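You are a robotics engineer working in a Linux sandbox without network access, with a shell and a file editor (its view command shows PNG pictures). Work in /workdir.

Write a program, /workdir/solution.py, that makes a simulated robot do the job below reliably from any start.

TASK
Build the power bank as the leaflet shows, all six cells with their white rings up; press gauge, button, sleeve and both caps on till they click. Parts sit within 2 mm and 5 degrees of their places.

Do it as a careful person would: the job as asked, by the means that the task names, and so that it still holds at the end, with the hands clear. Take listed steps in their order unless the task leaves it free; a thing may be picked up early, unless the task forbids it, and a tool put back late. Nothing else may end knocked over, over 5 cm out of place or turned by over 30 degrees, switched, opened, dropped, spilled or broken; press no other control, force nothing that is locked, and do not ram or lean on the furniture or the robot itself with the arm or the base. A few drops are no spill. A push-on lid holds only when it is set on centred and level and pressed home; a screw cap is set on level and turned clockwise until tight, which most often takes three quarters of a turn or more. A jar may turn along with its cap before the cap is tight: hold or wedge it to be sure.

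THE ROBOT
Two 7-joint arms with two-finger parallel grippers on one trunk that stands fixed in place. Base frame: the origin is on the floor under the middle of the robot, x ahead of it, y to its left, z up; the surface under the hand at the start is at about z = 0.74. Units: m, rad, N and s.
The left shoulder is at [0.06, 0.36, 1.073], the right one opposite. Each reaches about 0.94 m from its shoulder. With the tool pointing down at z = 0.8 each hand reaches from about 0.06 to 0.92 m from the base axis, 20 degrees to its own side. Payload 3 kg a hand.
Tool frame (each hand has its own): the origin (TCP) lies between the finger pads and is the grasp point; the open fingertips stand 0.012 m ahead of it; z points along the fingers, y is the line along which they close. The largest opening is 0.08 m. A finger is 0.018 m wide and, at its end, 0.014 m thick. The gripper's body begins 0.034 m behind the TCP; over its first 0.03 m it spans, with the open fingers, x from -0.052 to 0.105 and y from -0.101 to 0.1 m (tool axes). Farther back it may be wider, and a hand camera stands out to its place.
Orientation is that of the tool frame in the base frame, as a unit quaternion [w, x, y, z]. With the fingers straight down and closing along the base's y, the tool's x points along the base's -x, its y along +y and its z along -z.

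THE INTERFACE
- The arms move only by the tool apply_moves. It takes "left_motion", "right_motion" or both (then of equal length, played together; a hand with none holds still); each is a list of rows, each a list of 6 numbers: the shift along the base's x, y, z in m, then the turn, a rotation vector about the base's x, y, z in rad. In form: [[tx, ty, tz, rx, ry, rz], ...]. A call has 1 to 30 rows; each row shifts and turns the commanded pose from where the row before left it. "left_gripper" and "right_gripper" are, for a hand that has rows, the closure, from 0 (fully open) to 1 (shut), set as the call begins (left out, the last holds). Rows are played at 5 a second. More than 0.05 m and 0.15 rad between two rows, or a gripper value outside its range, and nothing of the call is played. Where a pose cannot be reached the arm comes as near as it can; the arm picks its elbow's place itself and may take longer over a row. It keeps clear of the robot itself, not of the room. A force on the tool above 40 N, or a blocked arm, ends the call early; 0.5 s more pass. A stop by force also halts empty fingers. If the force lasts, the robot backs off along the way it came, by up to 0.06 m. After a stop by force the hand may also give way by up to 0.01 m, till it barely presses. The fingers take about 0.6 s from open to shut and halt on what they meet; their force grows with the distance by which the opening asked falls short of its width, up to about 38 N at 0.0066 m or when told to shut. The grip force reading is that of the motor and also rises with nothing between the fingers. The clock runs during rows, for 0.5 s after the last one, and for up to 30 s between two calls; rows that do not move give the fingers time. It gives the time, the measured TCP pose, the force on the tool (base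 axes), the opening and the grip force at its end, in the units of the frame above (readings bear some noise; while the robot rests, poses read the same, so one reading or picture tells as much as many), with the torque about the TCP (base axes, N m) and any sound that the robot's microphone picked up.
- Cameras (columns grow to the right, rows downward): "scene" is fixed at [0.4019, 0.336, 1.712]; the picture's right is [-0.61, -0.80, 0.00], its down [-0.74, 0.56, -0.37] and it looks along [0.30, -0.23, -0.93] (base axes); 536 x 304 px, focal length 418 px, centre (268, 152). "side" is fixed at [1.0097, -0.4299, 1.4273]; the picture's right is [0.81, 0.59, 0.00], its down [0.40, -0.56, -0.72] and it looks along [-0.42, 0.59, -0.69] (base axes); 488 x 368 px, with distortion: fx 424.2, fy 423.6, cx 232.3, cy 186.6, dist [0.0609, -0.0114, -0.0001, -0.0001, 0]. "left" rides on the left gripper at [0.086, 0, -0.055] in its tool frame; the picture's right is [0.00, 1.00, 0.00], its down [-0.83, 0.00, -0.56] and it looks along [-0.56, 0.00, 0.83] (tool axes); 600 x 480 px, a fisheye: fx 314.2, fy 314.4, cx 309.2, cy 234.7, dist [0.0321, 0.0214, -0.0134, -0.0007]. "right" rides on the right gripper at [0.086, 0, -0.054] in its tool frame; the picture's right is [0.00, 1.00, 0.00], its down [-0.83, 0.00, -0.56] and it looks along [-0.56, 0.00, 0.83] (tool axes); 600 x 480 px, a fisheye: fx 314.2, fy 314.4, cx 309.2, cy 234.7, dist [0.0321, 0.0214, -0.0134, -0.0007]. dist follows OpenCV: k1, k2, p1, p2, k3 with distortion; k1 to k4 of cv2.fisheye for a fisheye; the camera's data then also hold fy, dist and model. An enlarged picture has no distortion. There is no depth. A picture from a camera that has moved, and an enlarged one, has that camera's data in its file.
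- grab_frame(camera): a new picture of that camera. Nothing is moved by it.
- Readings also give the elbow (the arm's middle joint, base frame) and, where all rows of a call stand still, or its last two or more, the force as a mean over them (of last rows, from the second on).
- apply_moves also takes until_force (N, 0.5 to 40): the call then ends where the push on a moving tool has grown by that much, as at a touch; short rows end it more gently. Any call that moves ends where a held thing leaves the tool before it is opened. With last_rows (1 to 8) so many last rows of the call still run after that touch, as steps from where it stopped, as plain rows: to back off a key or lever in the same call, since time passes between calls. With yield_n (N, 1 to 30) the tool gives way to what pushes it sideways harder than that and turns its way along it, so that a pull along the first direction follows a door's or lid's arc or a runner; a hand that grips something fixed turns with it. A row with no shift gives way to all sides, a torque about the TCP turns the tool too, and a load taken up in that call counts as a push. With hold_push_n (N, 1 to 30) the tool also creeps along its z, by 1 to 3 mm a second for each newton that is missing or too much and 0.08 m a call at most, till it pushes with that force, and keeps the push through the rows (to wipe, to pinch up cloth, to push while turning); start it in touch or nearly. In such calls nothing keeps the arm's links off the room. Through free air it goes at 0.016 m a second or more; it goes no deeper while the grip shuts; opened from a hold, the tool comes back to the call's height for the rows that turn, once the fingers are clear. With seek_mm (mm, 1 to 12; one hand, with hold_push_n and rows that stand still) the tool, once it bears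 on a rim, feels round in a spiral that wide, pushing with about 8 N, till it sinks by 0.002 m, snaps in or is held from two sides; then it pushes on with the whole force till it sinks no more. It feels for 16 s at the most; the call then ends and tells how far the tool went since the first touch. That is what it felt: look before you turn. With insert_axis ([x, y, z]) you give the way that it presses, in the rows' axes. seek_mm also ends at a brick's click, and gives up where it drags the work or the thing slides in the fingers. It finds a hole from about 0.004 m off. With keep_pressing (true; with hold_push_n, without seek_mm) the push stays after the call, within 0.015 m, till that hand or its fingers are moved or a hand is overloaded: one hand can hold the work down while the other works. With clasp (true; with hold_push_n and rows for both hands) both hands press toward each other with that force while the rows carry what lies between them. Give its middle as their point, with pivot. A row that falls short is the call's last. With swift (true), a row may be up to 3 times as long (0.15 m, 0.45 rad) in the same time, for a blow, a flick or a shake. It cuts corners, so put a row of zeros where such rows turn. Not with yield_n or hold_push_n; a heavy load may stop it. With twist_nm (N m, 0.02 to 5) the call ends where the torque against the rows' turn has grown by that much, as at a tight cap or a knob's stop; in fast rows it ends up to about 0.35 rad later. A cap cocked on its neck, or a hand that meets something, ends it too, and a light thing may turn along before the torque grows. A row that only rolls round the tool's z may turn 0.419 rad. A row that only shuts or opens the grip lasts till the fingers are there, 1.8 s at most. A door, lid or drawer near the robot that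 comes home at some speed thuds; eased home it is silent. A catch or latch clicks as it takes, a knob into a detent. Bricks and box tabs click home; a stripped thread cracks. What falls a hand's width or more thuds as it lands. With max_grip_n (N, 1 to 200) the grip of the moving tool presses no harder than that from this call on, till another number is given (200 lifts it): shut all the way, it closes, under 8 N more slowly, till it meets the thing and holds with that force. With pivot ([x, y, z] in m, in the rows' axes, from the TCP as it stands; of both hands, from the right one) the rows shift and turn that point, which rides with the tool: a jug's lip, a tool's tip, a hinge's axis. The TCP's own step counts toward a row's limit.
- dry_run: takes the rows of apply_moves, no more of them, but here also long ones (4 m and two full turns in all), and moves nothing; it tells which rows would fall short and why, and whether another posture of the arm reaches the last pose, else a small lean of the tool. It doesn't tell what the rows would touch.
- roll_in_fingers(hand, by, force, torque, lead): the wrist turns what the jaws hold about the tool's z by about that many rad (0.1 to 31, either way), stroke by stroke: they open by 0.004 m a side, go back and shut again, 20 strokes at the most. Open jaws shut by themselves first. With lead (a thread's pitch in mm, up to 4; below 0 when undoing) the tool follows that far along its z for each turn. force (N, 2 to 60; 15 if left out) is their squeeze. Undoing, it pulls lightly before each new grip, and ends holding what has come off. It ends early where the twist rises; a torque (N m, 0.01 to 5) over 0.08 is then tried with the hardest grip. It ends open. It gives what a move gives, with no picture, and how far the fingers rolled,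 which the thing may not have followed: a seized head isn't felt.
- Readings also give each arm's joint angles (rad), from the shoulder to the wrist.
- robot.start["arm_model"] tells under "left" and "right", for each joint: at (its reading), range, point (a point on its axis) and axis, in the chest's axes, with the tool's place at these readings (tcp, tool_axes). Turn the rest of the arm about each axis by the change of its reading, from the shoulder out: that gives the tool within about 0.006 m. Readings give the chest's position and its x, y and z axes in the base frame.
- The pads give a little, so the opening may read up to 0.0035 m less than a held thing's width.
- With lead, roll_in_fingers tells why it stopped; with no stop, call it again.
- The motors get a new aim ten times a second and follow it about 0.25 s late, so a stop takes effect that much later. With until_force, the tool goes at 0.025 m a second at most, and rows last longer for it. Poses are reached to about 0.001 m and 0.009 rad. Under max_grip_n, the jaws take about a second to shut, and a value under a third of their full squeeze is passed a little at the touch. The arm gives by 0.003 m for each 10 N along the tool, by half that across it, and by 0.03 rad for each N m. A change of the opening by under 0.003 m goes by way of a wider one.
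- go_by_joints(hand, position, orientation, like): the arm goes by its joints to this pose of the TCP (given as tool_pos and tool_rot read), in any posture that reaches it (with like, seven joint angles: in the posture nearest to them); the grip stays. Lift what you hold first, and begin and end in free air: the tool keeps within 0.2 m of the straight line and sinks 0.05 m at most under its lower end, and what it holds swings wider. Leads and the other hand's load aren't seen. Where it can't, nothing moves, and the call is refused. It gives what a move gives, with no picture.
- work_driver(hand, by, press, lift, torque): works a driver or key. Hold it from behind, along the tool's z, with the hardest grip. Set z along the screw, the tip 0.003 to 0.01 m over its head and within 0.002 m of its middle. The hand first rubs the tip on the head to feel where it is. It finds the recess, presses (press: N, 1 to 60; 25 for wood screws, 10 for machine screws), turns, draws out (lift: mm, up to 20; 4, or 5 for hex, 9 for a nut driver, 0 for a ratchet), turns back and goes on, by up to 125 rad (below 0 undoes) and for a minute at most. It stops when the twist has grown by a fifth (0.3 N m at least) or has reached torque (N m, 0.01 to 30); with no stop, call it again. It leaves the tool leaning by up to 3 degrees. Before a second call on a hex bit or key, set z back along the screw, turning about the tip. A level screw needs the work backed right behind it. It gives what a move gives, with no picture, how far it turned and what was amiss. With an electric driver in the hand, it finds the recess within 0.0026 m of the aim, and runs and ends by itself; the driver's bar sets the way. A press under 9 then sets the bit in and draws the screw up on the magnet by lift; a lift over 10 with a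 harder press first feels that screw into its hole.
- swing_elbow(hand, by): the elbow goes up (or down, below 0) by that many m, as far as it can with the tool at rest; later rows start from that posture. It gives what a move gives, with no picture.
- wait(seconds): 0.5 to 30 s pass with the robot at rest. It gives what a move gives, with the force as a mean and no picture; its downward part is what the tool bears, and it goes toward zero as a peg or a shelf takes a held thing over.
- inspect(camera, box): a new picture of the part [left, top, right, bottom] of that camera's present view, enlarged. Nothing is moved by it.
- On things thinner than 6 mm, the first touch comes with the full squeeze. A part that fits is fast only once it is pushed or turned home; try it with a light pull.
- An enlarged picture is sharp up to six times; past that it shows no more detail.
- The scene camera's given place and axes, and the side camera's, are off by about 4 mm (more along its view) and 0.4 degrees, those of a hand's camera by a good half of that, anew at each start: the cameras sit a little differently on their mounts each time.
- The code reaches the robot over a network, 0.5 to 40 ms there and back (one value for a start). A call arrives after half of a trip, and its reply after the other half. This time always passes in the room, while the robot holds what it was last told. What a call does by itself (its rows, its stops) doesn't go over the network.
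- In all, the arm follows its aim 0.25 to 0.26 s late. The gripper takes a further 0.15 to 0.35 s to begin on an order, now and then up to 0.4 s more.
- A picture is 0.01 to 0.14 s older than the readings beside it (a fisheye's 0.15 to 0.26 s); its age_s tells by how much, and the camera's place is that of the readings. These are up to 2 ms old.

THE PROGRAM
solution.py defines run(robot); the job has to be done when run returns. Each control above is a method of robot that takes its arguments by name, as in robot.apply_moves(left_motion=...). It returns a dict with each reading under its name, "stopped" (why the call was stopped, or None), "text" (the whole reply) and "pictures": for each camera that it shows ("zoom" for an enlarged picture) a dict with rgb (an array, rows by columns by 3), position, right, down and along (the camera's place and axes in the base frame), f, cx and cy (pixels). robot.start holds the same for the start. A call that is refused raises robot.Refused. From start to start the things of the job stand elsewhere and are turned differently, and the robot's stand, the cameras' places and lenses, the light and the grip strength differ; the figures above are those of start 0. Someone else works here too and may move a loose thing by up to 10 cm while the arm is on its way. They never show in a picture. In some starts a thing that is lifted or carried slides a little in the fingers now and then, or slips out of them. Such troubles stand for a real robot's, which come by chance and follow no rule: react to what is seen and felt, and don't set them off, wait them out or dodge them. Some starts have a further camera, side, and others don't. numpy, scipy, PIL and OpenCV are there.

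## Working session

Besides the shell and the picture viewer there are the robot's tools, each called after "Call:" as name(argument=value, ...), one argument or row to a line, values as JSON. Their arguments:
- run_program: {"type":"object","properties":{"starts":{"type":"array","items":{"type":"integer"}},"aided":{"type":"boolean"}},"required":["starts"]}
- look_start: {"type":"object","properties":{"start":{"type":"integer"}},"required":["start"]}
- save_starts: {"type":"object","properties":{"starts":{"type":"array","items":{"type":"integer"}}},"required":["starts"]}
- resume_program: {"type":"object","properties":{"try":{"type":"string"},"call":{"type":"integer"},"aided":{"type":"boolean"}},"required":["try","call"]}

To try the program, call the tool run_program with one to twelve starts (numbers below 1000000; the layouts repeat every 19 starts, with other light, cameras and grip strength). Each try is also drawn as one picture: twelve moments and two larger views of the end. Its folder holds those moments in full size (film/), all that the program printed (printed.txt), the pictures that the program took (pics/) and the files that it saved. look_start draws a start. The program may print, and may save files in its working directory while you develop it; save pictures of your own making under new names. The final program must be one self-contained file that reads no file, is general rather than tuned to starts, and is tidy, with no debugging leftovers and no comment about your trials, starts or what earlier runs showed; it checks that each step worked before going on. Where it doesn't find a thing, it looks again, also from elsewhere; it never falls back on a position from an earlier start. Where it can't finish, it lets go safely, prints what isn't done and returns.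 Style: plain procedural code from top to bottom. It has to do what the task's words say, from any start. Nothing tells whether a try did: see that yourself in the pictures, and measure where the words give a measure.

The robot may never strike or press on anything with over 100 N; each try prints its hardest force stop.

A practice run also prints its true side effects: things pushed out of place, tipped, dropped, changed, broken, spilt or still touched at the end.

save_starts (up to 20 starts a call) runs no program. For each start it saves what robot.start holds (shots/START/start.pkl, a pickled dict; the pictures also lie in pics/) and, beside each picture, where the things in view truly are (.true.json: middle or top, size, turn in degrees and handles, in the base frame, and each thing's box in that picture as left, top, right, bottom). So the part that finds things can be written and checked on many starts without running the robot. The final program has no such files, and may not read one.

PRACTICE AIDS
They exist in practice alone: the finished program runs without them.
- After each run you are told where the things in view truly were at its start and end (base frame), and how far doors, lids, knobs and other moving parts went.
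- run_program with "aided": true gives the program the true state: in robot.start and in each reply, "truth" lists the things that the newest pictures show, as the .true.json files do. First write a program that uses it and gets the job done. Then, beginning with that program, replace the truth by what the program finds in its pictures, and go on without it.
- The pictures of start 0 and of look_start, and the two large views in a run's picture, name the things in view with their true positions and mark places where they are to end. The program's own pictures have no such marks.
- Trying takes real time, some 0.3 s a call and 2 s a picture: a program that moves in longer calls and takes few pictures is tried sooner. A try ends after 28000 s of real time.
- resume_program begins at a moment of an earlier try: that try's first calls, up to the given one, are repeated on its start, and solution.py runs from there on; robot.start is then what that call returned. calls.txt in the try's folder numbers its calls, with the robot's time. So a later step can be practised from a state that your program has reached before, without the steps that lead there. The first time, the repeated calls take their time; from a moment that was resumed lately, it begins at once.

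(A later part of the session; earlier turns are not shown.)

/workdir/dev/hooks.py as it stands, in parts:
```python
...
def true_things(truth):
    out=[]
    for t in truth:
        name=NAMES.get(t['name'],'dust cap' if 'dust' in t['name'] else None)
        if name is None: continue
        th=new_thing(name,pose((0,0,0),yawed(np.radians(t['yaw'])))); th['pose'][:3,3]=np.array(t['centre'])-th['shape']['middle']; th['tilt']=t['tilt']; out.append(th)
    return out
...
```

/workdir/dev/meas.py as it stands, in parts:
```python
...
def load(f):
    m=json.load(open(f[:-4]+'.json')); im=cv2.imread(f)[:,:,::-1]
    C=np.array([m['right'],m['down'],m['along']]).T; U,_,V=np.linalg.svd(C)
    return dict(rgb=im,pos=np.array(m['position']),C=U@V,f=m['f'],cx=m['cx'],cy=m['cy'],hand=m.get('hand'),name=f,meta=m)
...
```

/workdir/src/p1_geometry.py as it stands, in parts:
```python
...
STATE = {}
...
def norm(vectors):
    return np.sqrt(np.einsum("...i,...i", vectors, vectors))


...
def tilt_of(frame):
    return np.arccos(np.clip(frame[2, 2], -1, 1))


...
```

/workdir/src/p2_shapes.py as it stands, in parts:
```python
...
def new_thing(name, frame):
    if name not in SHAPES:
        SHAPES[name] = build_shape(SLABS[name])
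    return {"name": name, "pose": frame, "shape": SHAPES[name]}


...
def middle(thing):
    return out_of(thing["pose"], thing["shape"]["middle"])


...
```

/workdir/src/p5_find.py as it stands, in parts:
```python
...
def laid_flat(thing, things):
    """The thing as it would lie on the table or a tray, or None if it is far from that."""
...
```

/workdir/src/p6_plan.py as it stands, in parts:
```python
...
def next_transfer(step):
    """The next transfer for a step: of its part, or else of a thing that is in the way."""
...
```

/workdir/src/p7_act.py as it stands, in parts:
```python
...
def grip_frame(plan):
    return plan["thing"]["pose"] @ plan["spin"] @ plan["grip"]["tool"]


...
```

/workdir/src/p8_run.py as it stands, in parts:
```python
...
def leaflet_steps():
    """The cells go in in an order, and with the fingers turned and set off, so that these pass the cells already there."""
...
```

```bash
cd /workdir; cat src/p6_plan.py
```

```text
# ---------------------------------------------------------------- planning how to take a thing and where to put it

def sides(width, length, height):
    return [(0, y, height, 90, width) for y in (0, -18, 18)] + [(0, 0, height, 0, length)]


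# Where each part can be pinched: the point, the yaw of the fingers (0: closing along its y), and its width there.
PINCHES = {
    "foot": sides(48, 69, 7), "green": sides(44, 65, 1), "grey": sides(44, 65, 6), "red": sides(44, 65, 5),
    "yellow": sides(43, 64, 1), "top cap": sides(52.2, 73.2, 5), "sleeve": sides(52.3, 73.3, 72) + [(0, 0, 40, 90, 52.3)],
    "cell": [(0, 0, height, 0, 18.3) for height in (10, 32, 55)],
    "blue": [(0, 23, 8, 90, 15.4), (0, 23, 8, 0, 8), (0, 0, 1, 90, 43)],
    "gauge": [(0, 0, 5, 90, 26), (0, 0, 5, 0, 12)],
    "button": [(0, 0, 5, 0, 10)],
    "dust cap": [(0, 0, 13, 90, 12), (0, 0, 13, 0, 4), (0, 0, 8, 90, 19), (0, 0, 8, 0, 12)],
}
HALF_TURN = pose(rotation=yawed(np.pi))
PAD_POINTS = grid(np.arange(-8.25, 9, 1.5), [0], np.arange(-3.75, 12, 1.5)) * MM
ROOMY, TIGHT = 6 * MM, 3 * MM


def is_round(thing):
    return KINDS[thing["name"]][1] == 0


def loose_things():
    return [thing for thing in without(STATE["things"], *STATE["stack"]) if thing["name"] not in SQUARELY]


def upright_grip(x, y, tips, yaw, width, cost=0.0):
    """A grip from above: the tool's pose in the part's frame, with the fingertips at that height."""
    return {"tool": pose(np.array([x, y, tips + 12]) * MM, yawed(np.radians(yaw)) @ DOWN), "width": width * MM, "cost": cost}


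def leaning_grips(thing, upward):
    """Grips that keep the fingers off the table, both as the thing lies and with that direction of it up."""
    points, grips = thing["shape"]["cloud"], []
    ups = np.array([thing["pose"][2, :3], upward])
    floors = (points @ ups.T).min(0)
    points = some(points, 400)
    offsets = grid(np.arange(-6, 7, 2), [0], np.arange(-14, -3, 0.75)) * MM
    for *centre, yaw, width in PINCHES[thing["name"]]:
        for lean in np.arange(32) * np.pi / 16:
            rotation = yawed(np.radians(yaw)) @ turn([0, lean, 0]) @ DOWN
            if (ups @ rotation[:, 2]).max() > -0.5:
                continue
            places = np.array(centre) * MM + offsets @ rotation.T
            tips = grid([-9, 9], [-width / 2 - 17, width / 2 + 17], [12]) * MM @ rotation.T
            clearance = ((places[:, None] + tips) @ ups.T - floors).min(1)
            pads = places[:, None] + (PAD_POINTS + [0, (width / 2 - 0.6) * MM, 0]) @ rotation.T
            area = 2.25 * np.sum(stuff(thing["shape"], pads) > 0, 1)
            room = box_distance(gripper_boxes((width + 2) * MM), (points - places[:, None]) @ rotation).min(1)
            merit = np.sqrt(np.minimum(area / 150, 1)) + np.minimum(clearance.min(1) / (6 * MM), 0.4) - np.abs(offsets[:, 0]) * 10
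            fine = (area > 8) & (room > 0.4 * MM) & (clearance.min(1) > 0.45 * MM)
            for best in {np.argmax(merit - 9 * ~(fine & (clearance[:, 0] > rise))) for rise in (0, 5.6 * MM)}:
                if fine[best]:
                    cost = 1.4 - merit[best] + (width > 62) + norm(np.array(centre[:2])) / 60
                    grips.append({"tool": pose(places[best], rotation), "width": width * MM, "cost": cost})
    return grips


def opening_for(width, margin):
    return min(0.08, width + 2 * margin)


def gripper_points(width, margin):
    """Points on the gripper, open for that width, and on the way that its fingers close; each with the room it needs."""
    boxes, points = gripper_boxes(opening_for(width, margin)), []
    boxes[:3, 0, 1] = width / 2
    for number, (low, high) in enumerate(boxes):
        box = grid(*[np.linspace(a, b, int((b - a) / (5 * MM if number < 2 else 14 * MM)) + 2) for a, b in zip(low, high)])
        box = box[((box == low) | (box == high)).any(1)]
        room = np.full((len(box), 1), 0.35 * MM if number == 0 else margin + 2 * MM)
        points += [np.c_[box, room], np.c_[box * [1, -1, 1], room]]
    return np.vstack(points)


def headroom(heights, frames, points):
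    """For each tool pose, how far the points stay over the heights, beyond the room that they need."""
    placed = points[:, :3] @ frames[:, :3, :3].swapaxes(1, 2) + frames[:, None, :3, 3]
    return (placed[..., 2] - points[:, 3] - heights_at(heights, placed)).min(1)


def obstacles(things):
    heights = ground(things)
    return {ROOMY: widened(heights, ROOMY), TIGHT: widened(heights, TIGHT / 2)}


def pose_costs(hand, frames, width, maps):
    """How awkward each tool pose is, infinite where it is out of reach or the gripper would hit something.

    Also gives the margin by which the fingers may open there.
    """
    wrist, _, fine = arm_shape(hand, frames)
    fine &= arm_shape(hand, frames + pose([0, 0, 0.07]) - np.eye(4))[2]
    margins = np.zeros(len(frames))
    sight = np.c_[np.linspace([25, 0, -3], [86, 0, -70], 8) * MM, np.zeros(8)]
    for margin, extra in ((TIGHT, sight[:0]), (ROOMY, sight)):
        if fine.any():
            fine[fine] = headroom(maps[margin], frames[fine], np.vstack([gripper_points(width, margin), extra])) > 0
        margins[fine] = margin
    outward = unit((frames[:, :3, 3] - SHOULDER[hand]) * [1, 1, 0])
    costs = 3 * (1 + frames[:, 2, 2]) + np.maximum(norm(wrist - SHOULDER[hand]) - 0.66, 0) * 15 + (margins < ROOMY) \
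        + 0.1 * np.sum(frames[:, :3, 0] * outward, 1)
    for failed in STATE["failures"]:
        costs += 0.7 * ((norm(frames[:, :3, 3] - failed[:3, 3]) < 0.02) & (frames[:, :3, 0] @ failed[:3, 0] > 0.85))
    return np.where(margins > 0, costs, np.inf), margins


def transfers(thing, grips, goals, goal_costs, at_pick, at_goal):
    """The ways to take the thing with one of the grips and bring it to one of the goals, the best first."""
    frame, spins = thing["pose"], 24 if is_round(thing) and abs(thing["pose"][2, 2]) > 0.95 else 1
    starts = frame @ np.array([pose(rotation=yawed(angle)) for angle in np.arange(spins) * 2 * np.pi / spins])
    plans = []
    for hand in HANDS:
        for grip in grips + [dict(grip, tool=grip["tool"] @ HALF_TURN) for grip in grips]:
            picks, margins = pose_costs(hand, starts @ grip["tool"], grip["width"], at_pick)
            spin = np.argmin(picks)
            if np.isfinite(picks[spin]):
                puts, put_margins = pose_costs(hand, goals @ grip["tool"], grip["width"], at_goal)
                puts += goal_costs + picks[spin] + grip["cost"] + 0.2 * (hand != STATE["hand"])
                plans += [{"thing": thing, "hand": hand, "grip": grip, "spin": inverse(frame) @ starts[spin],
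                           "margin": margins[spin], "goal": goals[goal], "put_margin": put_margins[goal], "cost": puts[goal]}
                          for goal in np.argsort(puts)[:6] if np.isfinite(puts[goal])]
    return sorted(plans, key=lambda plan: plan["cost"])


def member(name):
    return next(thing for thing in STATE["stack"] if thing["name"] == name)


def insertions(step, thing, things):
    """The ways to take a thing from where it lies straight to its seat."""
    if tilt_of(thing["pose"]) > 0.35 or "seats" not in step:
        return []
    goals = member(step["base"])["pose"] @ step["seats"]
    if thing["name"] == "top cap":
        goals = goals[goals[:, :3, 1] @ member("blue")["pose"][:3, 1] > 0]
    others = without(things, thing)
    plans = transfers(thing, step["grips"], goals, 0, obstacles(others), obstacles(without(others, *STATE["stack"])))
    return [dict(plan, seat=inverse(member(step["base"])["pose"]) @ plan["goal"]) for plan in plans]


def distances_from(mask):
    return cv2.distanceTransform((~mask).astype(np.uint8), cv2.DIST_L2, 5) * GROUND_PITCH


def free_places(thing, upward, things, keep_from):
    """Poses, with that direction of the thing up, on free and flat places that both arms reach well; and their costs."""
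    heights, lying = ground(without(things, thing)), resting(thing["name"], turn(swing(upward, UP)), 0)
    outline = np.vstack([cloud(lying)[::3], corners(lying) + 5 * MM * unit(corners(lying) * [1, 1, 0])]) * [1, 1, 0]
    trays = np.vstack([corners(each) for each in things if "tray" in each["name"]])
    area = cv2.fillConvexPoly(np.zeros(GROUND_SIZE, np.uint8), cv2.convexHull(ground_cells(trays)[:, ::-1].astype(np.int32)), 1)
    free = distances_from((widened(heights, GROUND_PITCH) > heights + MM) | (heights > TABLE_Z + 6 * MM) | (area == 0))
    places = (grid(*map(np.arange, GROUND_SIZE)).reshape(*GROUND_SIZE, 2) + 0.5) * GROUND_PITCH + GROUND_LOW
    reach = np.maximum(*[norm(places - SHOULDER[hand][:2]) for hand in HANDS])
    costs = 12 * np.maximum(reach - 0.72, 0) + 15 * np.maximum(norm(outline).max() + 0.025 - free, 0) \
        + 10 * np.maximum(0.125 - distances_from(heights > TABLE_Z + 0.035), 0)
    for point, distance in keep_from + [(place, 0.05) for name, place in STATE["mistakes"] if name == "place"]:
        costs += 40 * np.maximum(distance - norm(places - point[:2]), 0)
    costs[free < np.ptp(outline[:, :2], axis=0).min() / 2] = np.inf
    goals, goal_costs = [], []
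    for _ in range(24):
        cell = np.unravel_index(costs.argmin(), GROUND_SIZE)
        for yaw in np.arange(12) * np.pi / 6 if np.isfinite(costs[cell]) and len(goals) < 60 else []:
            frame = pose([*places[cell], heights[cell]], yawed(yaw))
            if np.ptp(heights_at(heights, out_of(frame, outline))) < MM:
                goals.append(frame @ lying["pose"])
                goal_costs.append(costs[cell])
        costs[norm(places - places[cell]) < 0.035] = np.inf
    return np.array(goals), np.array(goal_costs)


def stagings(thing, things, keep_from=()):
    """The ways to set a thing down on a free place: upright, or else on its side as a step toward that."""
    up, ups = thing["pose"][2, :3], [UP]
    if up[2] < 0.6 and thing["name"] not in ("green", "yellow", "blue"):
        axis = np.eye(3)[1 if thing["name"] in ("gauge", "dust cap") else 0]
        ups += [axis * np.sign(axis @ up + 1e-6), -axis * np.sign(axis @ up + 1e-6)]
    maps = obstacles(without(things, thing))
    for upward in ups:
        grips = leaning_grips(thing, upward)
        goals, costs = free_places(thing, upward, things, list(keep_from)) if grips else ([], [])
        plans = transfers(thing, grips, goals, costs, maps, maps) if len(goals) else []
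        if plans:
            return plans
    return []


def covers(upper, lower):
    """Whether one thing lies on or over another."""
    if norm(middle(upper) - middle(lower)) > upper["shape"]["radius"] + lower["shape"]["radius"]:
        return False
    points = cloud(upper)
    over = (stuff(lower["shape"], into(lower["pose"], points[:, None] - np.arange(1, 60)[:, None] * 0.8 * MM * UP)) > 0).any(1)
    return np.sum(over & (points[:, 2] > heights_at(ground([lower]), points) - MM)) > 12


def plan_among(step, targets, things):
    """The best next transfer of one of the targets, if these were all the things: to its seat, or else nearer to that."""
    targets = [thing for thing in targets if not any(covers(each, thing) for each in without(things, thing, *STATE["stack"])
                                                     if each["name"] not in SQUARELY)]
    plans = [plan for thing in targets for plan in insertions(step, thing, things)[:1]]
    if plans:
        return min(plans, key=lambda plan: plan["cost"])
    for thing in sorted(targets, key=lambda each: tilt_of(each["pose"])):
        plans, tried = stagings(thing, things), []
        for plan in plans:
            if "seats" not in step or tilt_of(plan["goal"]) > 0.35:
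                return plan
            if len(tried) < 10 and not any(np.allclose(plan["goal"], goal) for goal in tried):
                tried.append(plan["goal"])
                if insertions(step, dict(thing, pose=plan["goal"]), without(things, thing)):
                    return plan
    return None


def next_transfer(step):
    """The next transfer for a step: of its part, or else of a thing that is in the way."""
    things, loose = STATE["things"], loose_things()
    targets = [thing for thing in loose if thing["name"] == step["name"]]
    if not targets:
        STATE["unsure"] = True
        raise Trouble(f"the {step['name']} was not found")
    for thing in loose:
        if is_round(thing) and abs(thing["pose"][2, 2]) <= 0.95:
            thing["pose"] = thing["pose"] @ pose(rotation=yawed(np.arctan2(thing["pose"][2, 1], thing["pose"][2, 0])))
    plan = plan_among(step, targets, things)
    if plan:
        return plan
    keep_from = [(middle(thing), 0.14) for thing in targets + STATE["stack"][:1]]
    near = sorted(without(loose, *targets[:1]), key=lambda thing: min(norm(middle(thing) - place) for place, _ in keep_from)
                  - 1.5 * (cloud(thing)[:, 2].max() - TABLE_Z) - 0.2 * any(covers(thing, each) for each in targets))[:5]
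    for count in range(1, len(near) + 1):
        if plan_among(step, targets, without(things, *near[:count])):
            for thing in near[count - 1::-1]:
                plans = [] if any(covers(each, thing) for each in without(loose, thing)) else stagings(thing, things, keep_from)
                if plans:
                    return plans[0]
    STATE["unsure"] = True
    raise Trouble(f"there is no way to take the {step['name']}")
```

```bash
cd /workdir; cat src/p7_act.py src/p8_run.py
```

```text
# ---------------------------------------------------------------- moving things

def things_at_rest():
    return without(STATE["things"], STATE["held"] and STATE["held"]["thing"])


def carried_points(hand, opening):
    """Points on the gripper and on what it holds, each with the room that it needs on the way."""
    gap, held = float(reading(hand, "finger_gap")), STATE["held"]
    points = gripper_points(min(gap, opening or gap), abs(gap - (opening or gap)) / 2)[:, :3]
    if held:
        points = np.vstack([points, out_of(held["grip"], held["thing"]["shape"]["cloud"])])
    return np.c_[points, np.full(len(points), 14 * MM)]


def travel(hand, goal, opening=None):
    """Goes up, across and down to a pose, no higher than is needed to pass over everything."""
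    start, routes = STATE["aim"][hand], []
    heights, points = widened(ground(things_at_rest()), 13 * MM), carried_points(hand, opening)
    straight = between(hand, start, goal, 0.025)
    for back, aside in ((0, 0), (-0.06, 0), (-0.14, 0), (0.06, 0), (-0.03, 0.08), (-0.03, -0.08)):
        bulge = np.minimum(3 * np.sin(np.pi * np.arange(len(straight) + 1) / len(straight)), 1)
        frames = np.array([shifted(frame, part * np.array([back, aside, 0])) for frame, part in zip([start] + straight, bulge)])
        level = np.max(frames[:, 2, 3] - headroom(heights, frames, points))
        frames[:, 2, 3] = np.maximum(frames[:, 2, 3], level)
        cost = frames[:, 2, 3].mean() + 0.03 * bool(back) + np.mean(~arm_shape(hand, frames)[2])
        routes.append((cost + (len(straight) < 8 and back != 0), frames))
    frames = list(min(routes, key=lambda route: route[0])[1])
    legs = [frames[:1]] if frames[0][2, 3] > start[2, 3] + MM else []
    if legs and opening is not None:
        move(hand, legs)
        legs = []
    legs.append(frames[1:])
    move(hand, legs + ([[goal]] if frames[-1][2, 3] > goal[2, 3] + 0.1 * MM else []), 0.045, opening)


def use(hand):
    """Sends the other arm out of the way."""
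    if not is_at(other(hand), HOME[other(hand)], 0.02, 0.2):
        travel(other(hand), HOME[other(hand)])
    STATE["hand"] = hand


def viewpoint(hand, thing, rotations, slants):
    """The first tool pose in reach from which the camera sees the thing at one of these slants, or None."""
    heights, points = widened(ground(things_at_rest()), 13 * MM), carried_points(hand, None)
    for rotation in rotations:
        for slant in slants:
            eye = middle(thing) + (0.135 + 1.2 * thing["shape"]["radius"]) * rotation @ [np.sin(slant), 0, -np.cos(slant)]
            frame = pose(eye - rotation @ STATE["mount"][hand][:3, 3], rotation)
            rise = max(0.0, -headroom(heights, frame[None], points)[0])
            if rise < 0.1 and arm_shape(hand, shifted(frame, rise * UP))[2]:
                return shifted(frame, rise * UP)
    return None


def go_over(hand, thing, frame, opening=None):
    """Goes where the camera looks down on the thing, with the tool turned as in that pose."""
    goal = viewpoint(hand, thing, [frame[:3, :3]], (0.2, 0.3, 0.4, 0.5, 0.1))
    travel(hand, shifted(frame, 0.07 * UP) if goal is None else goal, opening)


def grip_frame(plan):
    return plan["thing"]["pose"] @ plan["spin"] @ plan["grip"]["tool"]


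def examine(plan):
    """Looks closely at the thing of a plan and corrects its pose."""
    hand, thing, things = plan["hand"], plan["thing"], STATE["things"]
    go_over(hand, thing, grip_frame(plan), opening_for(plan["grip"]["width"], plan["margin"]))
    views, before = [look(hand, [thing], 14 * MM)], middle(thing)
    score = locate(thing, views, (7, 4, 2, 1), things, NEAR)
    if not thing["flat"] or tilt_of(thing["pose"]) > 0.1 or score < 0.5 or thing["name"] == "dust cap":
        lean, yaw = tool_angles(hand, tool(hand))
        aside = viewpoint(hand, thing, [turn(lean) @ yawed(yaw + twist) @ DOWN for twist in (1.3, -1.3, 0.7, -0.7)], (0.55, 0.7))
        if aside is not None:
            travel(hand, aside)
            views.append(look(hand, [thing], 14 * MM))
        score = locate(thing, views, (7, 4, 2, 1), things)
    if thing["shape"]["radius"] < 0.02 and (score < 0.6 or not thing["flat"]):
        place = np.r_[middle(thing)[:2], 0]
        floor = heights_at(ground([each for each in things if "tray" in each["name"]]), place)
        choose_pose(thing, [shifted(resting(thing["name"], yawed(yaw) @ turn(np.radians([*rest, 0])), floor)["pose"], place)
                            for rest in KINDS[thing["name"]][3] for yaw in np.arange(12) * np.pi / 6], views, (5, 2.5, 1), things)
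        score = locate(thing, views, (2, 1), things)
    tell_sides(thing, views, (2, 1), things)
    if score < 0.3:
        STATE["unsure"] = True
        STATE["mistakes"].append((thing["name"], before))
        raise Trouble(f"the {thing['name']} is not where it was")
    thing["views"] = views


def approach_way(frame):
    """The most upright direction along which open fingers leave a grip."""
    return unit(UP - frame[:3, 1] * frame[2, 1])


def take(plan):
    """Grips the thing of a plan and lifts it a little."""
    hand, thing, width = plan["hand"], plan["thing"], plan["grip"]["width"]
    frame = grip_frame(plan)
    hover = max(cloud(thing)[:, 2].max() - frame[2, 3] + 22 * MM, 10 * MM)
    travel(hand, shifted(frame, hover * approach_way(frame)), opening_for(width, plan["margin"]))
    views, close = thing.pop("views"), look(hand, [thing])
    locate(thing, views + [close], (3, 1.5, 0.8), STATE["things"], NEAR)
    if refine([thing], [close], (1.5, 0.8), STATE["things"], STEADY) < 0.25:
        STATE["unsure"] = True
        raise Trouble(f"the {thing['name']} has moved")
    frame = grip_frame(plan)
    thin = thing["name"] in ("green", "yellow") or headroom(ground(without(STATE["things"], thing)), frame[None],
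                                                            gripper_points(width, 0))[0] < 0.8 * MM
    move(hand, [[shifted(frame, hover * approach_way(frame))], [shifted(frame, MM * UP)]], 5 * MM, until_force=6)
    settle(hand, frame, 0.7 * MM, (0.3 if thin else 0.6) * MM)
    send(hand, [STILL] * 5, opening=0)
    if not -4.5 * MM < reading(hand, "finger_gap") - width < 2 * MM or reading(hand, "finger_gap") < MM:
        send(hand, [STILL] * 4, opening=opening_for(width, plan["margin"]))
        STATE["unsure"] = True
        raise Trouble(f"the fingers missed the {thing['name']}")
    off = inverse(tool(hand)) @ frame
    grip = pose(off[:3, 3] * [1, 0, 1], turn(rotvec(off[:3, :3]) * [0, 1, 0])) @ inverse(plan["grip"]["tool"])
    STATE["held"] = {"hand": hand, "thing": thing, "grip": grip, "width": width, "margin": plan["margin"]}
    move(hand, [[shifted(STATE["aim"][hand], 12 * MM * UP)]], 6 * MM)


def check_grip(view, radii):
    """Finds how the held thing sits in the fingers: as it did, unless the view clearly shows that it has slid."""
    held, frame = STATE["held"], view["tool"]
    kept, slid = [dict(held["thing"], pose=frame @ held["grip"]) for _ in range(2)]
    others = things_at_rest()
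    kept_score = refine([kept], [view], radii, others, IN_GRIP, frame[:3, :3])
    slid_score = refine([slid], [view], (7, 4, *radii), others, SLID, frame[:3, :3], tries=150)
    held["thing"]["pose"] = (kept if kept_score > 0.8 * slid_score else slid)["pose"]
    held["grip"] = inverse(frame) @ held["thing"]["pose"]


def let_go(hand, margin):
    """Opens the fingers by that margin and draws them back."""
    held, STATE["held"] = STATE["held"], None
    send(hand, [STILL] * 5, opening=opening_for(held["width"], margin))
    frame = tool(hand)
    rise = max(cloud(held["thing"])[:, 2].max() - frame[2, 3] + 22 * MM, 10 * MM)
    move(hand, [[shifted(frame, rise * approach_way(frame))]], 0.01)


def set_down(goal, margin):
    """Sets the held thing down in that pose on the table."""
    held = STATE["held"]
    hand, thing = held["hand"], held["thing"]
    travel(hand, shifted(goal @ inverse(held["grip"]), 0.02 * UP))
    check_grip(look(hand, [thing], 10 * MM), (2, 1, 0.5))
    frame = goal @ inverse(held["grip"])
    move(hand, [[shifted(frame, 0.02 * UP)], [shifted(frame, 4 * MM * UP)]], 4 * MM, until_force=4)
    lower(hand, 7 * MM, 2.5)
    if tool(hand)[2, 3] > frame[2, 3] + 2.5 * MM:
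        STATE["mistakes"].append(("place", goal[:3, 3]))
        raise Trouble(f"something is in the way of the {thing['name']}")
    thing["pose"] = shifted(goal, (tool(hand) - frame)[:3, 3] * [1, 1, 0])
    let_go(hand, margin)


# ---------------------------------------------------------------- putting parts together

def fit_stack(names, views, radii, slack):
    """Fits the named members of the stack to the views; the others move along."""
    group = [thing for thing in STATE["stack"] if names is None or thing["name"] in names]
    before = group[0]["pose"]
    score = refine(group, views, radii, STATE["things"], slack, tries=80)
    for thing in without(STATE["stack"], *group):
        thing["pose"] = group[0]["pose"] @ inverse(before) @ thing["pose"]
    return score


def aim(step, plan):
    """Brings the held part close over its seat, looks at both, and gives the tool's pose with the part seated."""
    hand, thing, held, base = plan["hand"], plan["thing"], STATE["held"], member(step["base"])
    go_over(hand, base, base["pose"] @ plan["seat"] @ inverse(held["grip"]))
    check_grip(look(hand, [thing], 10 * MM), (2, 1, 0.5, 0.3))
    slid = held["grip"] @ plan["grip"]["tool"]
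    if norm(slid[:3, 3]) > step["leeway"] or norm(rotvec(slid[:3, :3])) > 0.2:
        raise Trouble(f"the {thing['name']} has slid in the fingers")
    if fit_stack(None, [look(hand, STATE["stack"], 10 * MM)], (7, 4, 2, 1), LEVEL) < 0.3:
        STATE["unsure"] = True
        raise Trouble("the power bank is not where it was")
    seated = base["pose"] @ plan["seat"] @ inverse(held["grip"])
    travel(hand, shifted(seated, (step["clear"] + 7 * MM) * UP))
    for height in sorted({step["clear"], step["mouth"]}, reverse=True):
        move(hand, [[shifted(seated, (height + 7 * MM) * UP)]], 5 * MM, until_force=5)
        view = look(hand, [thing, *[each for each in STATE["stack"] if each["name"] in step["guides"]]])
        check_grip(view, (1.5, 0.7, 0.3))
        fit_stack(step["guides"], [view], (2, 1.2, 0.7, 0.3), STEADY)
        seated = base["pose"] @ plan["seat"] @ inverse(held["grip"])
    return seated


def feel_in(step, hand, seated):
    """Touches down at one likely spot after another till the part sinks into its seat."""
    spots, snaps = grid(np.arange(-30, 31), np.arange(-30, 31)) * 0.1 * MM, STATE["snaps"]
    belief = np.exp(-0.5 * (norm(spots) / (0.6 * MM)) ** 2) + 0.01 * np.exp(-norm(spots) / MM)
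    for _ in range(22):
        spot = spots[np.argmax(cv2.GaussianBlur(belief.reshape(61, 61), (0, 0), 4))]
        start, top = STATE["aim"][hand], shifted(seated, [*spot, step["mouth"] + 2 * MM])
        send(hand, rows_through(start, [shifted(start, max(top[2, 3] - start[2, 3], 0) * UP), top, top]))
        for force, entered in ((4, np.inf), (10, step["mouth"] - 0.8 * MM), (16, min(step["mouth"] - 0.8 * MM, 2.5 * MM))):
            left = tool(hand)[2, 3] - seated[2, 3]
            if left < entered:
                lower(hand, left + (0.3 * force + 0.5) * MM, force)
                left = tool(hand)[2, 3] - seated[2, 3]
                if STATE["snaps"] > snaps or (left < step["rest"] + 0.8 * MM and not step["clicks"]):
                    return
        if left < min(step["rest"] + 1.3 * MM, step["mouth"] - 0.8 * MM):
            return
        belief *= 1 - 0.8 * np.exp(-0.5 * (norm(spots - (tool(hand) - seated)[:2, 3]) / (0.35 * MM)) ** 2)
    move(hand, [[shifted(seated, (step["clear"] + 7 * MM) * UP)]], 5 * MM)
    raise Trouble(f"the {step['name']} doesn't go in")


def over_part(hand, goal, tips, yaws):
    """The tool pose nearest to the present one with the fingertips at that height (mm) over a part's seat."""
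    frames = [goal @ upright_grip(0, 0, tips, yaw, 0)["tool"] for yaw in yaws]
    return max(frames, key=lambda frame: frame[:3, 0] @ tool(hand)[:3, 0] + 3 * arm_shape(hand, frame)[2])


def press_home(hand, thing, goal, snaps):
    """Presses on a part with the fingertips till it clicks."""
    frame = over_part(hand, goal, thing["shape"]["height"] / MM, (90, 270))
    travel(hand, shifted(frame, 0.015 * UP), 0.035 if thing["shape"]["radius"] > 0.02 else 0.0)
    lower(hand, 0.018, 5, 1.5 * MM)
    for force in (10, 10, 10):
        if STATE["snaps"] == snaps and tool(hand)[2, 3] < frame[2, 3] + 7 * MM:
            lower(hand, tool(hand)[2, 3] - frame[2, 3] + 8 * MM, force + max(reading(hand, "contact_force")[2], 0) / 2)
    move(hand, [[shifted(frame, 0.02 * UP)]], 0.01)


def square_up(hand, thing, goal, height):
    """Closes the fingers, just over the foot's rim, on a board that has caught on it, one way and then the other."""
    for yaws, half in zip(((90, 270), (0, 180)), thing["shape"]["half"]):
        frame = over_part(hand, goal, height / MM + 0.4, yaws)
        travel(hand, shifted(frame, 0.012 * UP), 2 * half + 10 * MM)
        move(hand, [[shifted(frame, MM * UP)]], 4 * MM, until_force=4)
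        settle(hand, frame, 0.25 * MM, 0.25 * MM)
        send(hand, [STILL] * 5, opening=2 * half - 1.5 * MM)
        send(hand, [STILL] * 5, opening=2 * half + 10 * MM)
        move(hand, [[shifted(frame, 0.015 * UP)]], 0.01)


def sits_right(step, plan):
    """Looks at a part from two places and tells whether it sits in its seat."""
    hand, thing, base = plan["hand"], plan["thing"], member(step["base"])
    views = [look(hand, [thing, base])]
    go_over(hand, thing, tool(hand), None if reading(hand, "finger_gap") > 5 * MM else 0.04)
    views.append(look(hand, [thing, base]))
    thing["pose"] = base["pose"] @ plan["seat"]
    STATE["stack"].append(thing)
    fit_stack(None, views, (3, 1.5, 0.8), (1.5 * MM, 1.5 * MM, *LEVEL[2:5], 0.03))
    STATE["stack"].pop()
    goal, free = thing["pose"], dict(thing)
    seated_score = refine([thing], views, (1.5, 0.8, 0.6), STATE["things"], STEADY)
    free_score = refine([free], views, (7, 4, 1.5, 0.8, 0.6), without(STATE["things"], thing), ASKEW, tries=150)
    rise = np.max(corners(free)[:, 2] - corners(thing)[:, 2])
    if seated_score > 0.2 and (seated_score > 0.8 * free_score or (rise < 1.8 * MM and norm(middle(free) - middle(thing)) < 2 * MM)):
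        return True
    thing["pose"] = free["pose"] if free_score > 0.2 else goal
    return False


def insert(step, plan):
    """Puts the held part into its seat, presses it home if it has to click, and checks it."""
    hand, thing, snaps = plan["hand"], plan["thing"], STATE["snaps"]
    seated = aim(step, plan)
    if step["rest"] < step["mouth"]:
        feel_in(step, hand, seated)
    else:
        move(hand, [[shifted(seated, (step["rest"] + MM) * UP)]], 3 * MM, until_force=4)
        settle(hand, shifted(seated, step["rest"] * UP), 0.2 * MM, 0.35 * MM)
    let_go(hand, TIGHT)
    for attempt in range(4):
        goal = member(step["base"])["pose"] @ plan["seat"]
        if step["clicks"] and STATE["snaps"] == snaps:
            press_home(hand, thing, goal, snaps)
        elif attempt and step["rest"] >= step["mouth"]:
            square_up(hand, thing, goal, step["mouth"])
        elif attempt and not step["clicks"]:
            press_home(hand, thing, goal, snaps - 1)
        right = sits_right(step, plan)
        if STATE["snaps"] > snaps if step["clicks"] else right:
            thing["pose"] = thing["pose"] if right else member(step["base"])["pose"] @ plan["seat"]
            STATE["stack"].append(thing)
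            return
    raise Trouble(f"the {thing['name']} doesn't sit right")


# ---------------------------------------------------------------- the job

def new_step(name, base, place, mouth, grips, turns=(0, 180), rest=0.0, clear=0.0, leeway=3.0, guides=None, clicks=False):
    """A step of the leaflet; lengths in mm.

    The part goes to that place of its base. Mouth, rest and clear are heights over this seat: where it begins to go in,
    where the fingers have to let it go, and where it is clear of the stack. It may slide in the fingers by the leeway.
    """
    seats = np.array([pose(np.array(place) * MM, yawed(np.radians(yaw))) for yaw in turns])
    return {"name": name, "base": base, "seats": seats, "mouth": mouth * MM, "rest": rest * MM, "clear": max(clear, mouth) * MM,
            "leeway": leeway * MM, "grips": [upright_grip(*grip) for grip in grips], "guides": guides or [base], "clicks": clicks}


def edge_grips(width, length, *heights):
    return [(0, 0, tips, yaw, size, 0.5 * number + (yaw == 0))
            for number, tips in enumerate(heights) for yaw, size in ((90, width), (0, length))]


def leaflet_steps():
    """The cells go in in an order, and with the fingers turned and set off, so that these pass the cells already there."""
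    cells = [(-10.5, 0, 180, 0), (10.5, 0, 0, 2), (-10.5, 21, 90, 2), (-10.5, -21, -90, 2), (10.5, 21, 45, 5), (10.5, -21, -45, 5)]
    return [
        {"name": "foot"},
        new_step("green", "foot", (0, 0, 3), 7, edge_grips(44, 65, -0.3, 0.5), rest=7.5, leeway=2),
        new_step("grey", "foot", (0, 0, 4.9), 5.1, edge_grips(44, 65, 6.5), leeway=2),
        *[new_step("cell", "grey", (x, y, 1.6), 10, [(offset, 0, 49, 0, 18.3)], turns=[outward], leeway=2.5)
          for x, y, outward, offset in cells],
        new_step("red", "grey", (0, 0, 58.6), 8, edge_grips(44, 65, 1.8, 5.8), guides=["cell", "grey"], leeway=5),
        new_step("yellow", "red", (0, 0, 9.6), 5.6, edge_grips(43, 64, -0.8, 0.4), rest=0.8, leeway=2),
        new_step("blue", "red", (0, 0, 10.7), 4.5, [(0, 23, 5.5, 90, 15.4), (0, 23, 5.5, 0, 8, 1), (0, 0, 0.4, 90, 43, 2)],
                 guides=["red", "yellow"]),
        new_step("gauge", "blue", (0, 0, 1.6), 2, [(0, 0, 3.5, 90, 26), (0, 0, 5.8, 90, 26, 0.7)], leeway=2, clicks=True),
        new_step("button", "blue", (*SWITCH_PLACE, 4.8), 2.7, [(0, 0, 2.5, 0, 10), (0, 0, 5.8, 0, 10, 0.7)],
                 turns=(90, 270), leeway=2, clicks=True),
        new_step("sleeve", "foot", (0, 0, 4), 6, edge_grips(52.3, 73.3, 66), clear=87, leeway=8, clicks=True),
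        new_step("top cap", "sleeve", (0, 0, 76), 10.5, edge_grips(52.2, 73.2, 4), rest=1, leeway=2, clicks=True),
        new_step("dust cap", "blue", (*PORT_PLACE, 6.2), 6.5, [(0, 0, 10.5, 90, 12), (0, 0, 10.5, 0, 4, 1)],
                 guides=["blue", "top cap"], clicks=True),
    ]


def do_step(step):
    """Moves things till the step's part is in its place."""
    for _ in range(16):
        plan = next_transfer(step)
        thing = plan["thing"]
        use(plan["hand"])
        STATE["tried_grip"] = grip_frame(plan)
        if not any(view["hand"] == plan["hand"] for view in thing.get("views", [])):
            examine(plan)
            continue
        take(plan)
        if "seat" in plan:
            insert(step, plan)
            return
        set_down(plan["goal"], plan["put_margin"])
        if thing["name"] == step["name"] == "foot" and tilt_of(plan["goal"]) < 0.1:
            examine(dict(plan, spin=np.eye(4)))
            if thing["flat"] and tilt_of(thing["pose"]) < 0.1:
                STATE["stack"].append(thing)
                return
    raise Trouble(f"the {step['name']} doesn't come nearer to its place")


def free_hand():
    """Sets down whatever is held, on a free place."""
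    held = STATE["held"]
    hand, thing = held["hand"], held["thing"]
    move(hand, [[shifted(tool(hand), 0.015 * UP)]], 5 * MM)
    axis = np.argmax(np.abs(thing["pose"][2, :3]))
    goals, costs = free_places(thing, np.eye(3)[axis] * np.sign(thing["pose"][2, axis]), STATE["things"], [])
    maps = obstacles(things_at_rest())
    maps[TIGHT] = np.where(maps[TIGHT] < TABLE_Z + 6 * MM, maps[TIGHT] - 3 * MM, maps[TIGHT])
    costs = costs + pose_costs(hand, goals @ inverse(held["grip"]), held["width"], maps)[0]
    set_down(goals[np.argmin(costs)], TIGHT)


def go_home(hand):
    """Takes an arm straight up and back to its waiting place."""
    if is_at(hand, HOME[hand], 0.02, 0.2):
        return
    try:
        move(hand, [[shifted(tool(hand), 0.04 * approach_way(tool(hand)))]], 0.01)
        travel(hand, HOME[hand])
    except Trouble:
        STATE["reply"] = STATE["robot"].go_by_joints(hand=hand, position=HOME[hand][:3, 3].tolist(), orientation=[0, 0, 1, 0])
        STATE["aim"][hand] = tool(hand)


def clear_hands():
    """Leaves both hands empty and away from the table."""
    for _ in range(3):
        try:
            if STATE["held"]:
                free_hand()
        except Trouble as trouble:
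            print(f"While setting a part down: {trouble}.")
    if STATE["held"]:
        hand = STATE["held"]["hand"]
        lower(hand, tool(hand)[2, 3] - TABLE_Z, 3, 4 * MM)
        let_go(hand, TIGHT)
        STATE["unsure"] = True
    for hand in HANDS:
        go_home(hand)


def run(robot):
    begin(robot)
    for hand in HANDS:
        move(hand, [[HOME[hand]]], opening=0.08)
        calibrate(hand)
    steps, setbacks = leaflet_steps(), 0
    while steps and setbacks < 6:
        try:
            if STATE["unsure"] or setbacks > 1:
                survey()
            do_step(steps[0])
            print(f"The {steps.pop(0)['name']} is in place.")
            setbacks = 0
        except (Trouble, robot.Refused) as trouble:
            print(f"Trouble with the {steps[0]['name']}: {trouble}.")
            setbacks += 1
            STATE["failures"].append(STATE.pop("tried_grip", np.eye(4)))
            clear_hands()
    clear_hands()
    print("Not done: " + ", ".join(step["name"] for step in steps) + "." if steps else "The power bank is built.")
```

```bash
cd /workdir; for f in lib hooks f2 f3 s1 lay mont; do echo "## $f"; cat dev/$f.py; done; ls runs; ls /tmp/found*; ls shots | head -30
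```

```text
## lib
import os; os.environ["OPENBLAS_NUM_THREADS"]="1"
import glob,pickle,json,sys,time
for _f in sorted(glob.glob('/workdir/src/p*.py')): exec(compile(open(_f).read(),_f,'exec'))
exec(open('/workdir/dev/hooks.py').read())
sys.path.insert(0,'/workdir/dev'); from mont import mont
def load_survey(path):
    d=pickle.load(open(path,'rb'))
    STATE.update(shift={h:np.zeros(3) for h in HANDS},mount={h:d['mount'][h].copy() for h in HANDS},given_mount=d['mount'])
    return d
def load_view(f):
    m=json.load(open(f[:-4]+'.json')); T=pose(m['tp'],np.array(m['tR'])); C=camera_frame(m); h=m['hand']
    if 'mount' not in STATE: STATE.update(shift={h:np.zeros(3) for h in HANDS},mount={},given_mount={})
    if h not in STATE['mount']: STATE['mount'][h]=STATE['given_mount'][h]=inverse(T)@C
    return dict(rgb=np.ascontiguousarray(cv2.imread(f)[:,:,::-1]),f=m['f'],centre=np.array([m['cx'],m['cy']]),hand=h,gap=m['gap'],tool=C@inverse(STATE['given_mount'][h]))
def load_pkl(f):
    d=pickle.load(open(f,'rb')); STATE.update(mount=d["mount"],given_mount=d["given"],white={h:np.array([.1,.02,-.12]) for h in HANDS})
    return d['view'],[new_thing(n,P) for n,P in d['poses']]
def show(ims,cols,size):
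    for i,im in enumerate(ims): cv2.imwrite('/tmp/i%d.png'%i,im)
    os.system('python3 /workdir/dev/mont.py %d %d '%(cols,size)+' '.join('/tmp/i%d.png'%i for i in range(len(ims))))
def survey_of(s):
    f=(glob.glob('/workdir/runs/018_start%d/survey.pkl'%(s+19))+glob.glob('/workdir/runs/016_start%d/survey.pkl'%s))[0]
    d=pickle.load(open(f,'rb')); STATE.update(mount={h:d['mount'][h].copy() for h in HANDS},given_mount=d.get("given",d["mount"]),white={},mistakes=[])
    return [v for v in d['V'] if not v.get('cal')],d['truth']
## hooks


import pickle, time
np.set_printoptions(suppress=True, precision=2, linewidth=200)
NAMES={'case foot':'foot','green contact board':'green','grey cell spacer':'grey','red cell spacer':'red','round cell':'cell','yellow contact board':'yellow','blue power board':'blue','charge gauge':'gauge','orange button':'button','case sleeve':'sleeve','top cap':'top cap'}
def true_things(truth):
    out=[]
    for t in truth:
        name=NAMES.get(t['name'],'dust cap' if 'dust' in t['name'] else None)
        if name is None: continue
        th=new_thing(name,pose((0,0,0),yawed(np.radians(t['yaw'])))); th['pose'][:3,3]=np.array(t['centre'])-th['shape']['middle']; th['tilt']=t['tilt']; out.append(th)
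    return out
def draw(view,things,others=(),gamma=0.6):
    im=np.ascontiguousarray((255*(view['rgb'][:,:,::-1]/255.)**gamma).astype(np.uint8))
    for th in things:
        m=edge_marks(th,view,others)
        if len(m):
          for p in edge_lines(th['pose'],m,view)[1]: cv2.circle(im,(int(p[0]*16),int(p[1]*16)),10,(0,255,0) if th['name'] not in('green',) else (255,0,255),-1,cv2.LINE_AA,4)
    return im
def desc(P):
    return '(%.2f %.2f %.2f) yaw %.2f tilt %.2f'%(*(P[:3,3]*1e3),np.degrees(yaw_of(P)),np.degrees(tilt_of(P)))
## f2
exec(open('/workdir/dev/lib.py').read())
for s in map(int,sys.argv[1:]):
    V,T=survey_of(s); t0=time.process_time(); STATE['tried']={}
    for h in HANDS: STATE['white'][h]=white_balance([v for v in V if v['hand']==h])
    F=find_things(V,build_field(V),[]); pk=lambda L:[(t['name'],t['pose'],t['score'],t['detail']) for t in L]
    pickle.dump(dict(F=pk(F),tried={k:pk(v) for k,v in STATE['tried'].items()},T=T,t=time.process_time()-t0),open('/tmp/found%d.pkl'%s,'wb'))
## f3
exec(open('/workdir/dev/lib.py').read())
from collections import defaultdict
good,false=defaultdict(list),defaultdict(list)
def mk(f): t=new_thing(f[0],f[1]); t['score']=f[2]; t['detail']=f[3]; return t
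for s in range(19):
    d=pickle.load(open('/tmp/found%d.pkl'%s,'rb')); F=[mk(f) for f in d['F']]; W=true_things(d['T']); out=[]
    for t in F:
        good[t['name']].append(t['score']); c=[w for w in W if w['name']==t['name']]; tl=np.degrees(tilt_of(t['pose']))
        if c:
            w=min(c,key=lambda w:norm(middle(w)-middle(t))); e=norm(middle(w)-middle(t))*1e3; dt=min(tl,180-tl)-w['tilt']; sym=KINDS[t['name']][1]
            dy=np.degrees(wrapped((yaw_of(t['pose'])-yaw_of(w['pose']))*sym))/max(sym,1)
            if e>4 or abs(dt)>3 or abs(dy)>4 or tl>30: out.append('%s %.2f (e%.0f t%.0f/%.0f y%.0f)'%(t['name'],t['score'],e,tl,w['tilt'],dy))
        elif t['name'] not in SQUARELY: out.append('%s %.2f %s t%.0f'%(t['name'],t['score'],np.round(middle(t)*1e3).astype(int).tolist(),tl))
        elif 0: pass
        
    for k,L in d['tried'].items():
        for f in L:
            u=mk(f)
            if all(norm(middle(u)-middle(t))>.012 for t in F if t['name']==k): false[k].append(u['score'])
    print(s,'%.0fs'%d['t'],len(F),'; '.join(out))
for k in good: print(k,np.sort(good[k])[:5],'med %.2f'%np.median(good[k]),'false',np.sort(false[k])[::-1][:4])
## s1
def run(robot):
    robot=Spy(robot); begin(robot); V=[]; C=[]
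    for h in HANDS:
        move(h,[[HOME[h]]])
        C+=[shoot(h, out_of(tool(h), grid([-12, 12], [34 * side, 58 * side], [-9, 14]) * MM)) for side in (-1, 1)]
        fit_mount(h,C[-2:])
    for h,cols in (('right',[-0.16]),('left',[0.08,0.32,0.56])):
        st=[(y,(0.76,y+0.10,1.055),-1.4) for y in cols]+[(y,(0.60,y,1.055),0) for y in cols[::-1]]+[(y,(0.75,y-0.10,1.055),1.25) for y in cols]
        for y,c,yaw in st:
            R=yawed(yaw)@DOWN; T=pose(np.array(c)-R@STATE['mount'][h][:3,3],R)
            move(h,[[T]])
            for x in (0.635,0.865):
                V.append(shoot(h,grid([x-.125,x,x+.125],[y-.13,y,y+.13],[0.745])))
        move(h,[[HOME[h]]])
    for v in C: v.pop('pyramid',0)
    pickle.dump(dict(V=V,C=C,mount=STATE['mount'],given=STATE['given_mount'],truth=robot.truth),open('survey.pkl','wb'))
class Spy:
    def __init__(s,r): s.r=r; s.start=r.start; s.truth=list(r.start.get('truth',[]))
    def __getattr__(s,n):
        def f(**k):
            r=getattr(s.r,n)(**k)
            for t in r.get('truth',[]) or []:
                if not any(t['name']==u['name'] and norm(np.array(t['centre'])-u['centre'])<.005 for u in s.truth): s.truth.append(t)
            return r
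        return f
## lay
exec(open('/workdir/dev/lib.py').read())
for s in range(19):
    T=[]
    for f in glob.glob('shots/%d/pics/*.true.json'%s):
        for t in json.load(open(f))['things']:
            if not any(t['centre']==u['centre'] for u in T): T.append(t)
    print(s,' '.join('%s(%d,%d%s)'%(NAMES.get(t['name'],t['name'])[:3],t['centre'][0]*1000,t['centre'][1]*1000,' T%d'%t['tilt'] if t['tilt']>2 else '') for t in sorted(T,key=lambda t:list(SLABS).index(NAMES.get(t['name'],'dust cap')))))
## mont
import cv2,numpy as np,sys
def mont(files,cols,size=480,out='/workdir/pics/m.png',label=False):
    ims=[]
    for f in files:
        im=cv2.imread(f) if isinstance(f,str) else f
        s=size/max(im.shape[:2]); im=cv2.resize(im,None,fx=s,fy=s,interpolation=cv2.INTER_AREA if s<1 else cv2.INTER_CUBIC)
        if label and isinstance(f,str): cv2.putText(im,f.split('/')[-1][:-4],(4,14),0,0.5,(0,255,255),1)
        ims.append(im)
    H=max(i.shape[0] for i in ims); W=max(i.shape[1] for i in ims)
    ims=[cv2.copyMakeBorder(i,0,H-i.shape[0],0,W-i.shape[1],0) for i in ims]
    while len(ims)%cols: ims.append(np.zeros_like(ims[0]))
    cv2.imwrite(out,np.vstack([np.hstack(ims[i:i+cols]) for i in range(0,len(ims),cols)]))
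if __name__=='__main__':
    mont(sys.argv[3:],int(sys.argv[1]),int(sys.argv[2]),label=True)
002_start2
003_start2
004_start2
004_start21
005_start2
006_start2
007_start0
007_start1
007_start13
007_start2
007_start3
007_start4
007_start5
007_start6
007_start7
007_start9
008_start0
008_start13
009_start2
010_start0
010_start1
010_start2
010_start7
011_start2
012_start2
013_start18
014_start18
015_start18
016_start10
016_start11
016_start12
016_start14
016_start15
016_start16
016_start17
016_start18
016_start8
016_start9
017_start12
017_start18
017_start3
018_start19
018_start20
018_start21
018_start22
018_start23
018_start24
018_start25
018_start26
018_start32
018_start37
/tmp/found0.pkl
/tmp/found1.pkl
/tmp/found10.pkl
/tmp/found11.pkl
/tmp/found12.pkl
/tmp/found13.pkl
/tmp/found14.pkl
/tmp/found15.pkl
/tmp/found16.pkl
/tmp/found17.pkl
/tmp/found18.pkl
/tmp/found2.pkl
/tmp/found3.pkl
/tmp/found4.pkl
/tmp/found5.pkl
/tmp/found6.pkl
/tmp/found7.pkl
/tmp/found8.pkl
/tmp/found9.pkl
0
1
10
11
12
13
14
15
16
17
18
2
3
4
5
6
7
8
9
```

View /workdir/start0/pics/000_scene.png

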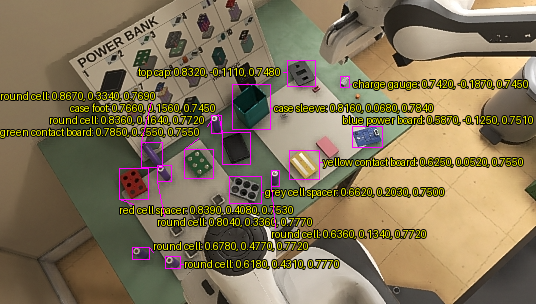

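```bash
cd /workdir; cat > dev/g1.py <<'EOF'
exec(open('/workdir/dev/lib.py').read())
def sim(s, verbose=False):
    d=pickle.load(open('/tmp/found%d.pkl'%s,'rb'))
    STATE.clear(); STATE.update(things=[new_thing(f[0],f[1]) for f in d['F']],stack=[],held=None,hand='left',mistakes=[],failures=[])
    W=true_things(d['T'])
    for t in STATE['things']:
        if t['name'] in ('gauge','button','cell','dust cap') and 0<tilt_of(t['pose'])<0.35:
            c=[w for w in W if w['name']==t['name'] and norm(middle(w)-middle(t))<.01]
            if not c or c[0]['tilt']<2:
                f=laid_flat(t,STATE['things'])
                if f: t['pose']=f['pose']
    out=[]; t0=time.process_time(); tm=0
    for step in leaflet_steps():
        try:
            for k in range(8):
                t1=time.process_time(); plan=next_transfer(step); tm=max(tm,time.process_time()-t1); th=plan['thing']; STATE['hand']=plan['hand']
                fr=grip_frame(plan); lean=np.degrees(np.arccos(-fr[2,2])); lean2=np.degrees(np.arccos(-(plan['goal']@plan['grip']['tool'])[2,2]))
                out.append('%s%s:%s%.1f%s'%('' if 'seat' in plan else '*',th['name'][:3],plan['hand'][0].upper(),plan['cost'],'/%.0f>%.0f'%(lean,lean2) if max(lean,lean2)>3 else '')+('' if 'seat' in plan else '@%d,%d'%tuple(plan['goal'][:2,3]*1e3)))
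                th['pose']=plan['goal']
                if 'seat' in plan or (th['name']==step['name']=='foot' and tilt_of(plan['goal'])<.1):
                    STATE['stack'].append(th); break
            else: out.append('LOOP'); break
        except Trouble as e:
            out.append('!!'+str(e)); 
            if step['name'] not in ('button','dust cap','gauge'): break
    print(s,'%.0fs/%.1f'%(time.process_time()-t0,tm),' '.join(out),flush=True)
for s in map(int,sys.argv[1:]): sim(s)
EOF
time python3 dev/g1.py 0 1 2 3
```

```text
0 9s/2.3 *foo:L0.9/11>11@689,-36 gre:L1.0 gre:L-0.1/6>0 cel:L-0.1 cel:L-0.1 cel:L-0.2 cel:L0.0 cel:L0.7 !!there is no way to take the cell
1 20s/3.7 *foo:L1.7/11>11@623,-53 *cel:L0.6@708,57 gre:L0.9 gre:L-0.1 cel:L-0.2 cel:L-0.2 cel:L-0.2 cel:L-0.2 cel:L-0.2 *cel:L3.2/45>45@591,150 cel:L-0.1 *red:L1.6/19>23@723,26 red:L-0.1 yel:L-0.2 blu:L-0.2 *gau:R2.6/22>22@599,95 gau:R-0.2 but:L0.0 *sle:R2.9/34>34@729,2 sle:R0.0 top:L1.6 *dus:R1.1/11>11@599,98 dus:R-0.2
2 9s/2.4 *foo:L1.8@648,-105 gre:L0.5 gre:L-0.0 cel:L-0.2 cel:L0.0 cel:L-0.2 cel:L0.0 cel:L-0.1 !!there is no way to take the cell
3 15s/5.2 *foo:L1.1/11>11@728,-20 gre:L0.7 gre:L2.3/5>0 cel:L0.2 cel:L0.2 cel:L-0.2 cel:L0.5 cel:L-0.2 *cel:L1.3/23>22@597,-45 cel:R0.4 red:L0.4/4>0 *sle:L1.2@608,183 yel:R0.1 blu:R1.8/13>0 *gau:R1.0/15>11@597,45 gau:R-0.1 but:R0.1 sle:R0.3 top:R-0.1 *dus:L3.1/23>23@603,111 dus:L-0.2/workdir/dev/g1.py:17: RuntimeWarning: invalid value encountered in arccos
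  fr=grip_frame(plan); lean=np.degrees(np.arccos(-fr[2,2])); lean2=np.degrees(np.arccos(-(plan['goal']@plan['grip']['tool'])[2,2]))

real	0m55.991s
user	0m55.085s
sys	0m0.848s
```

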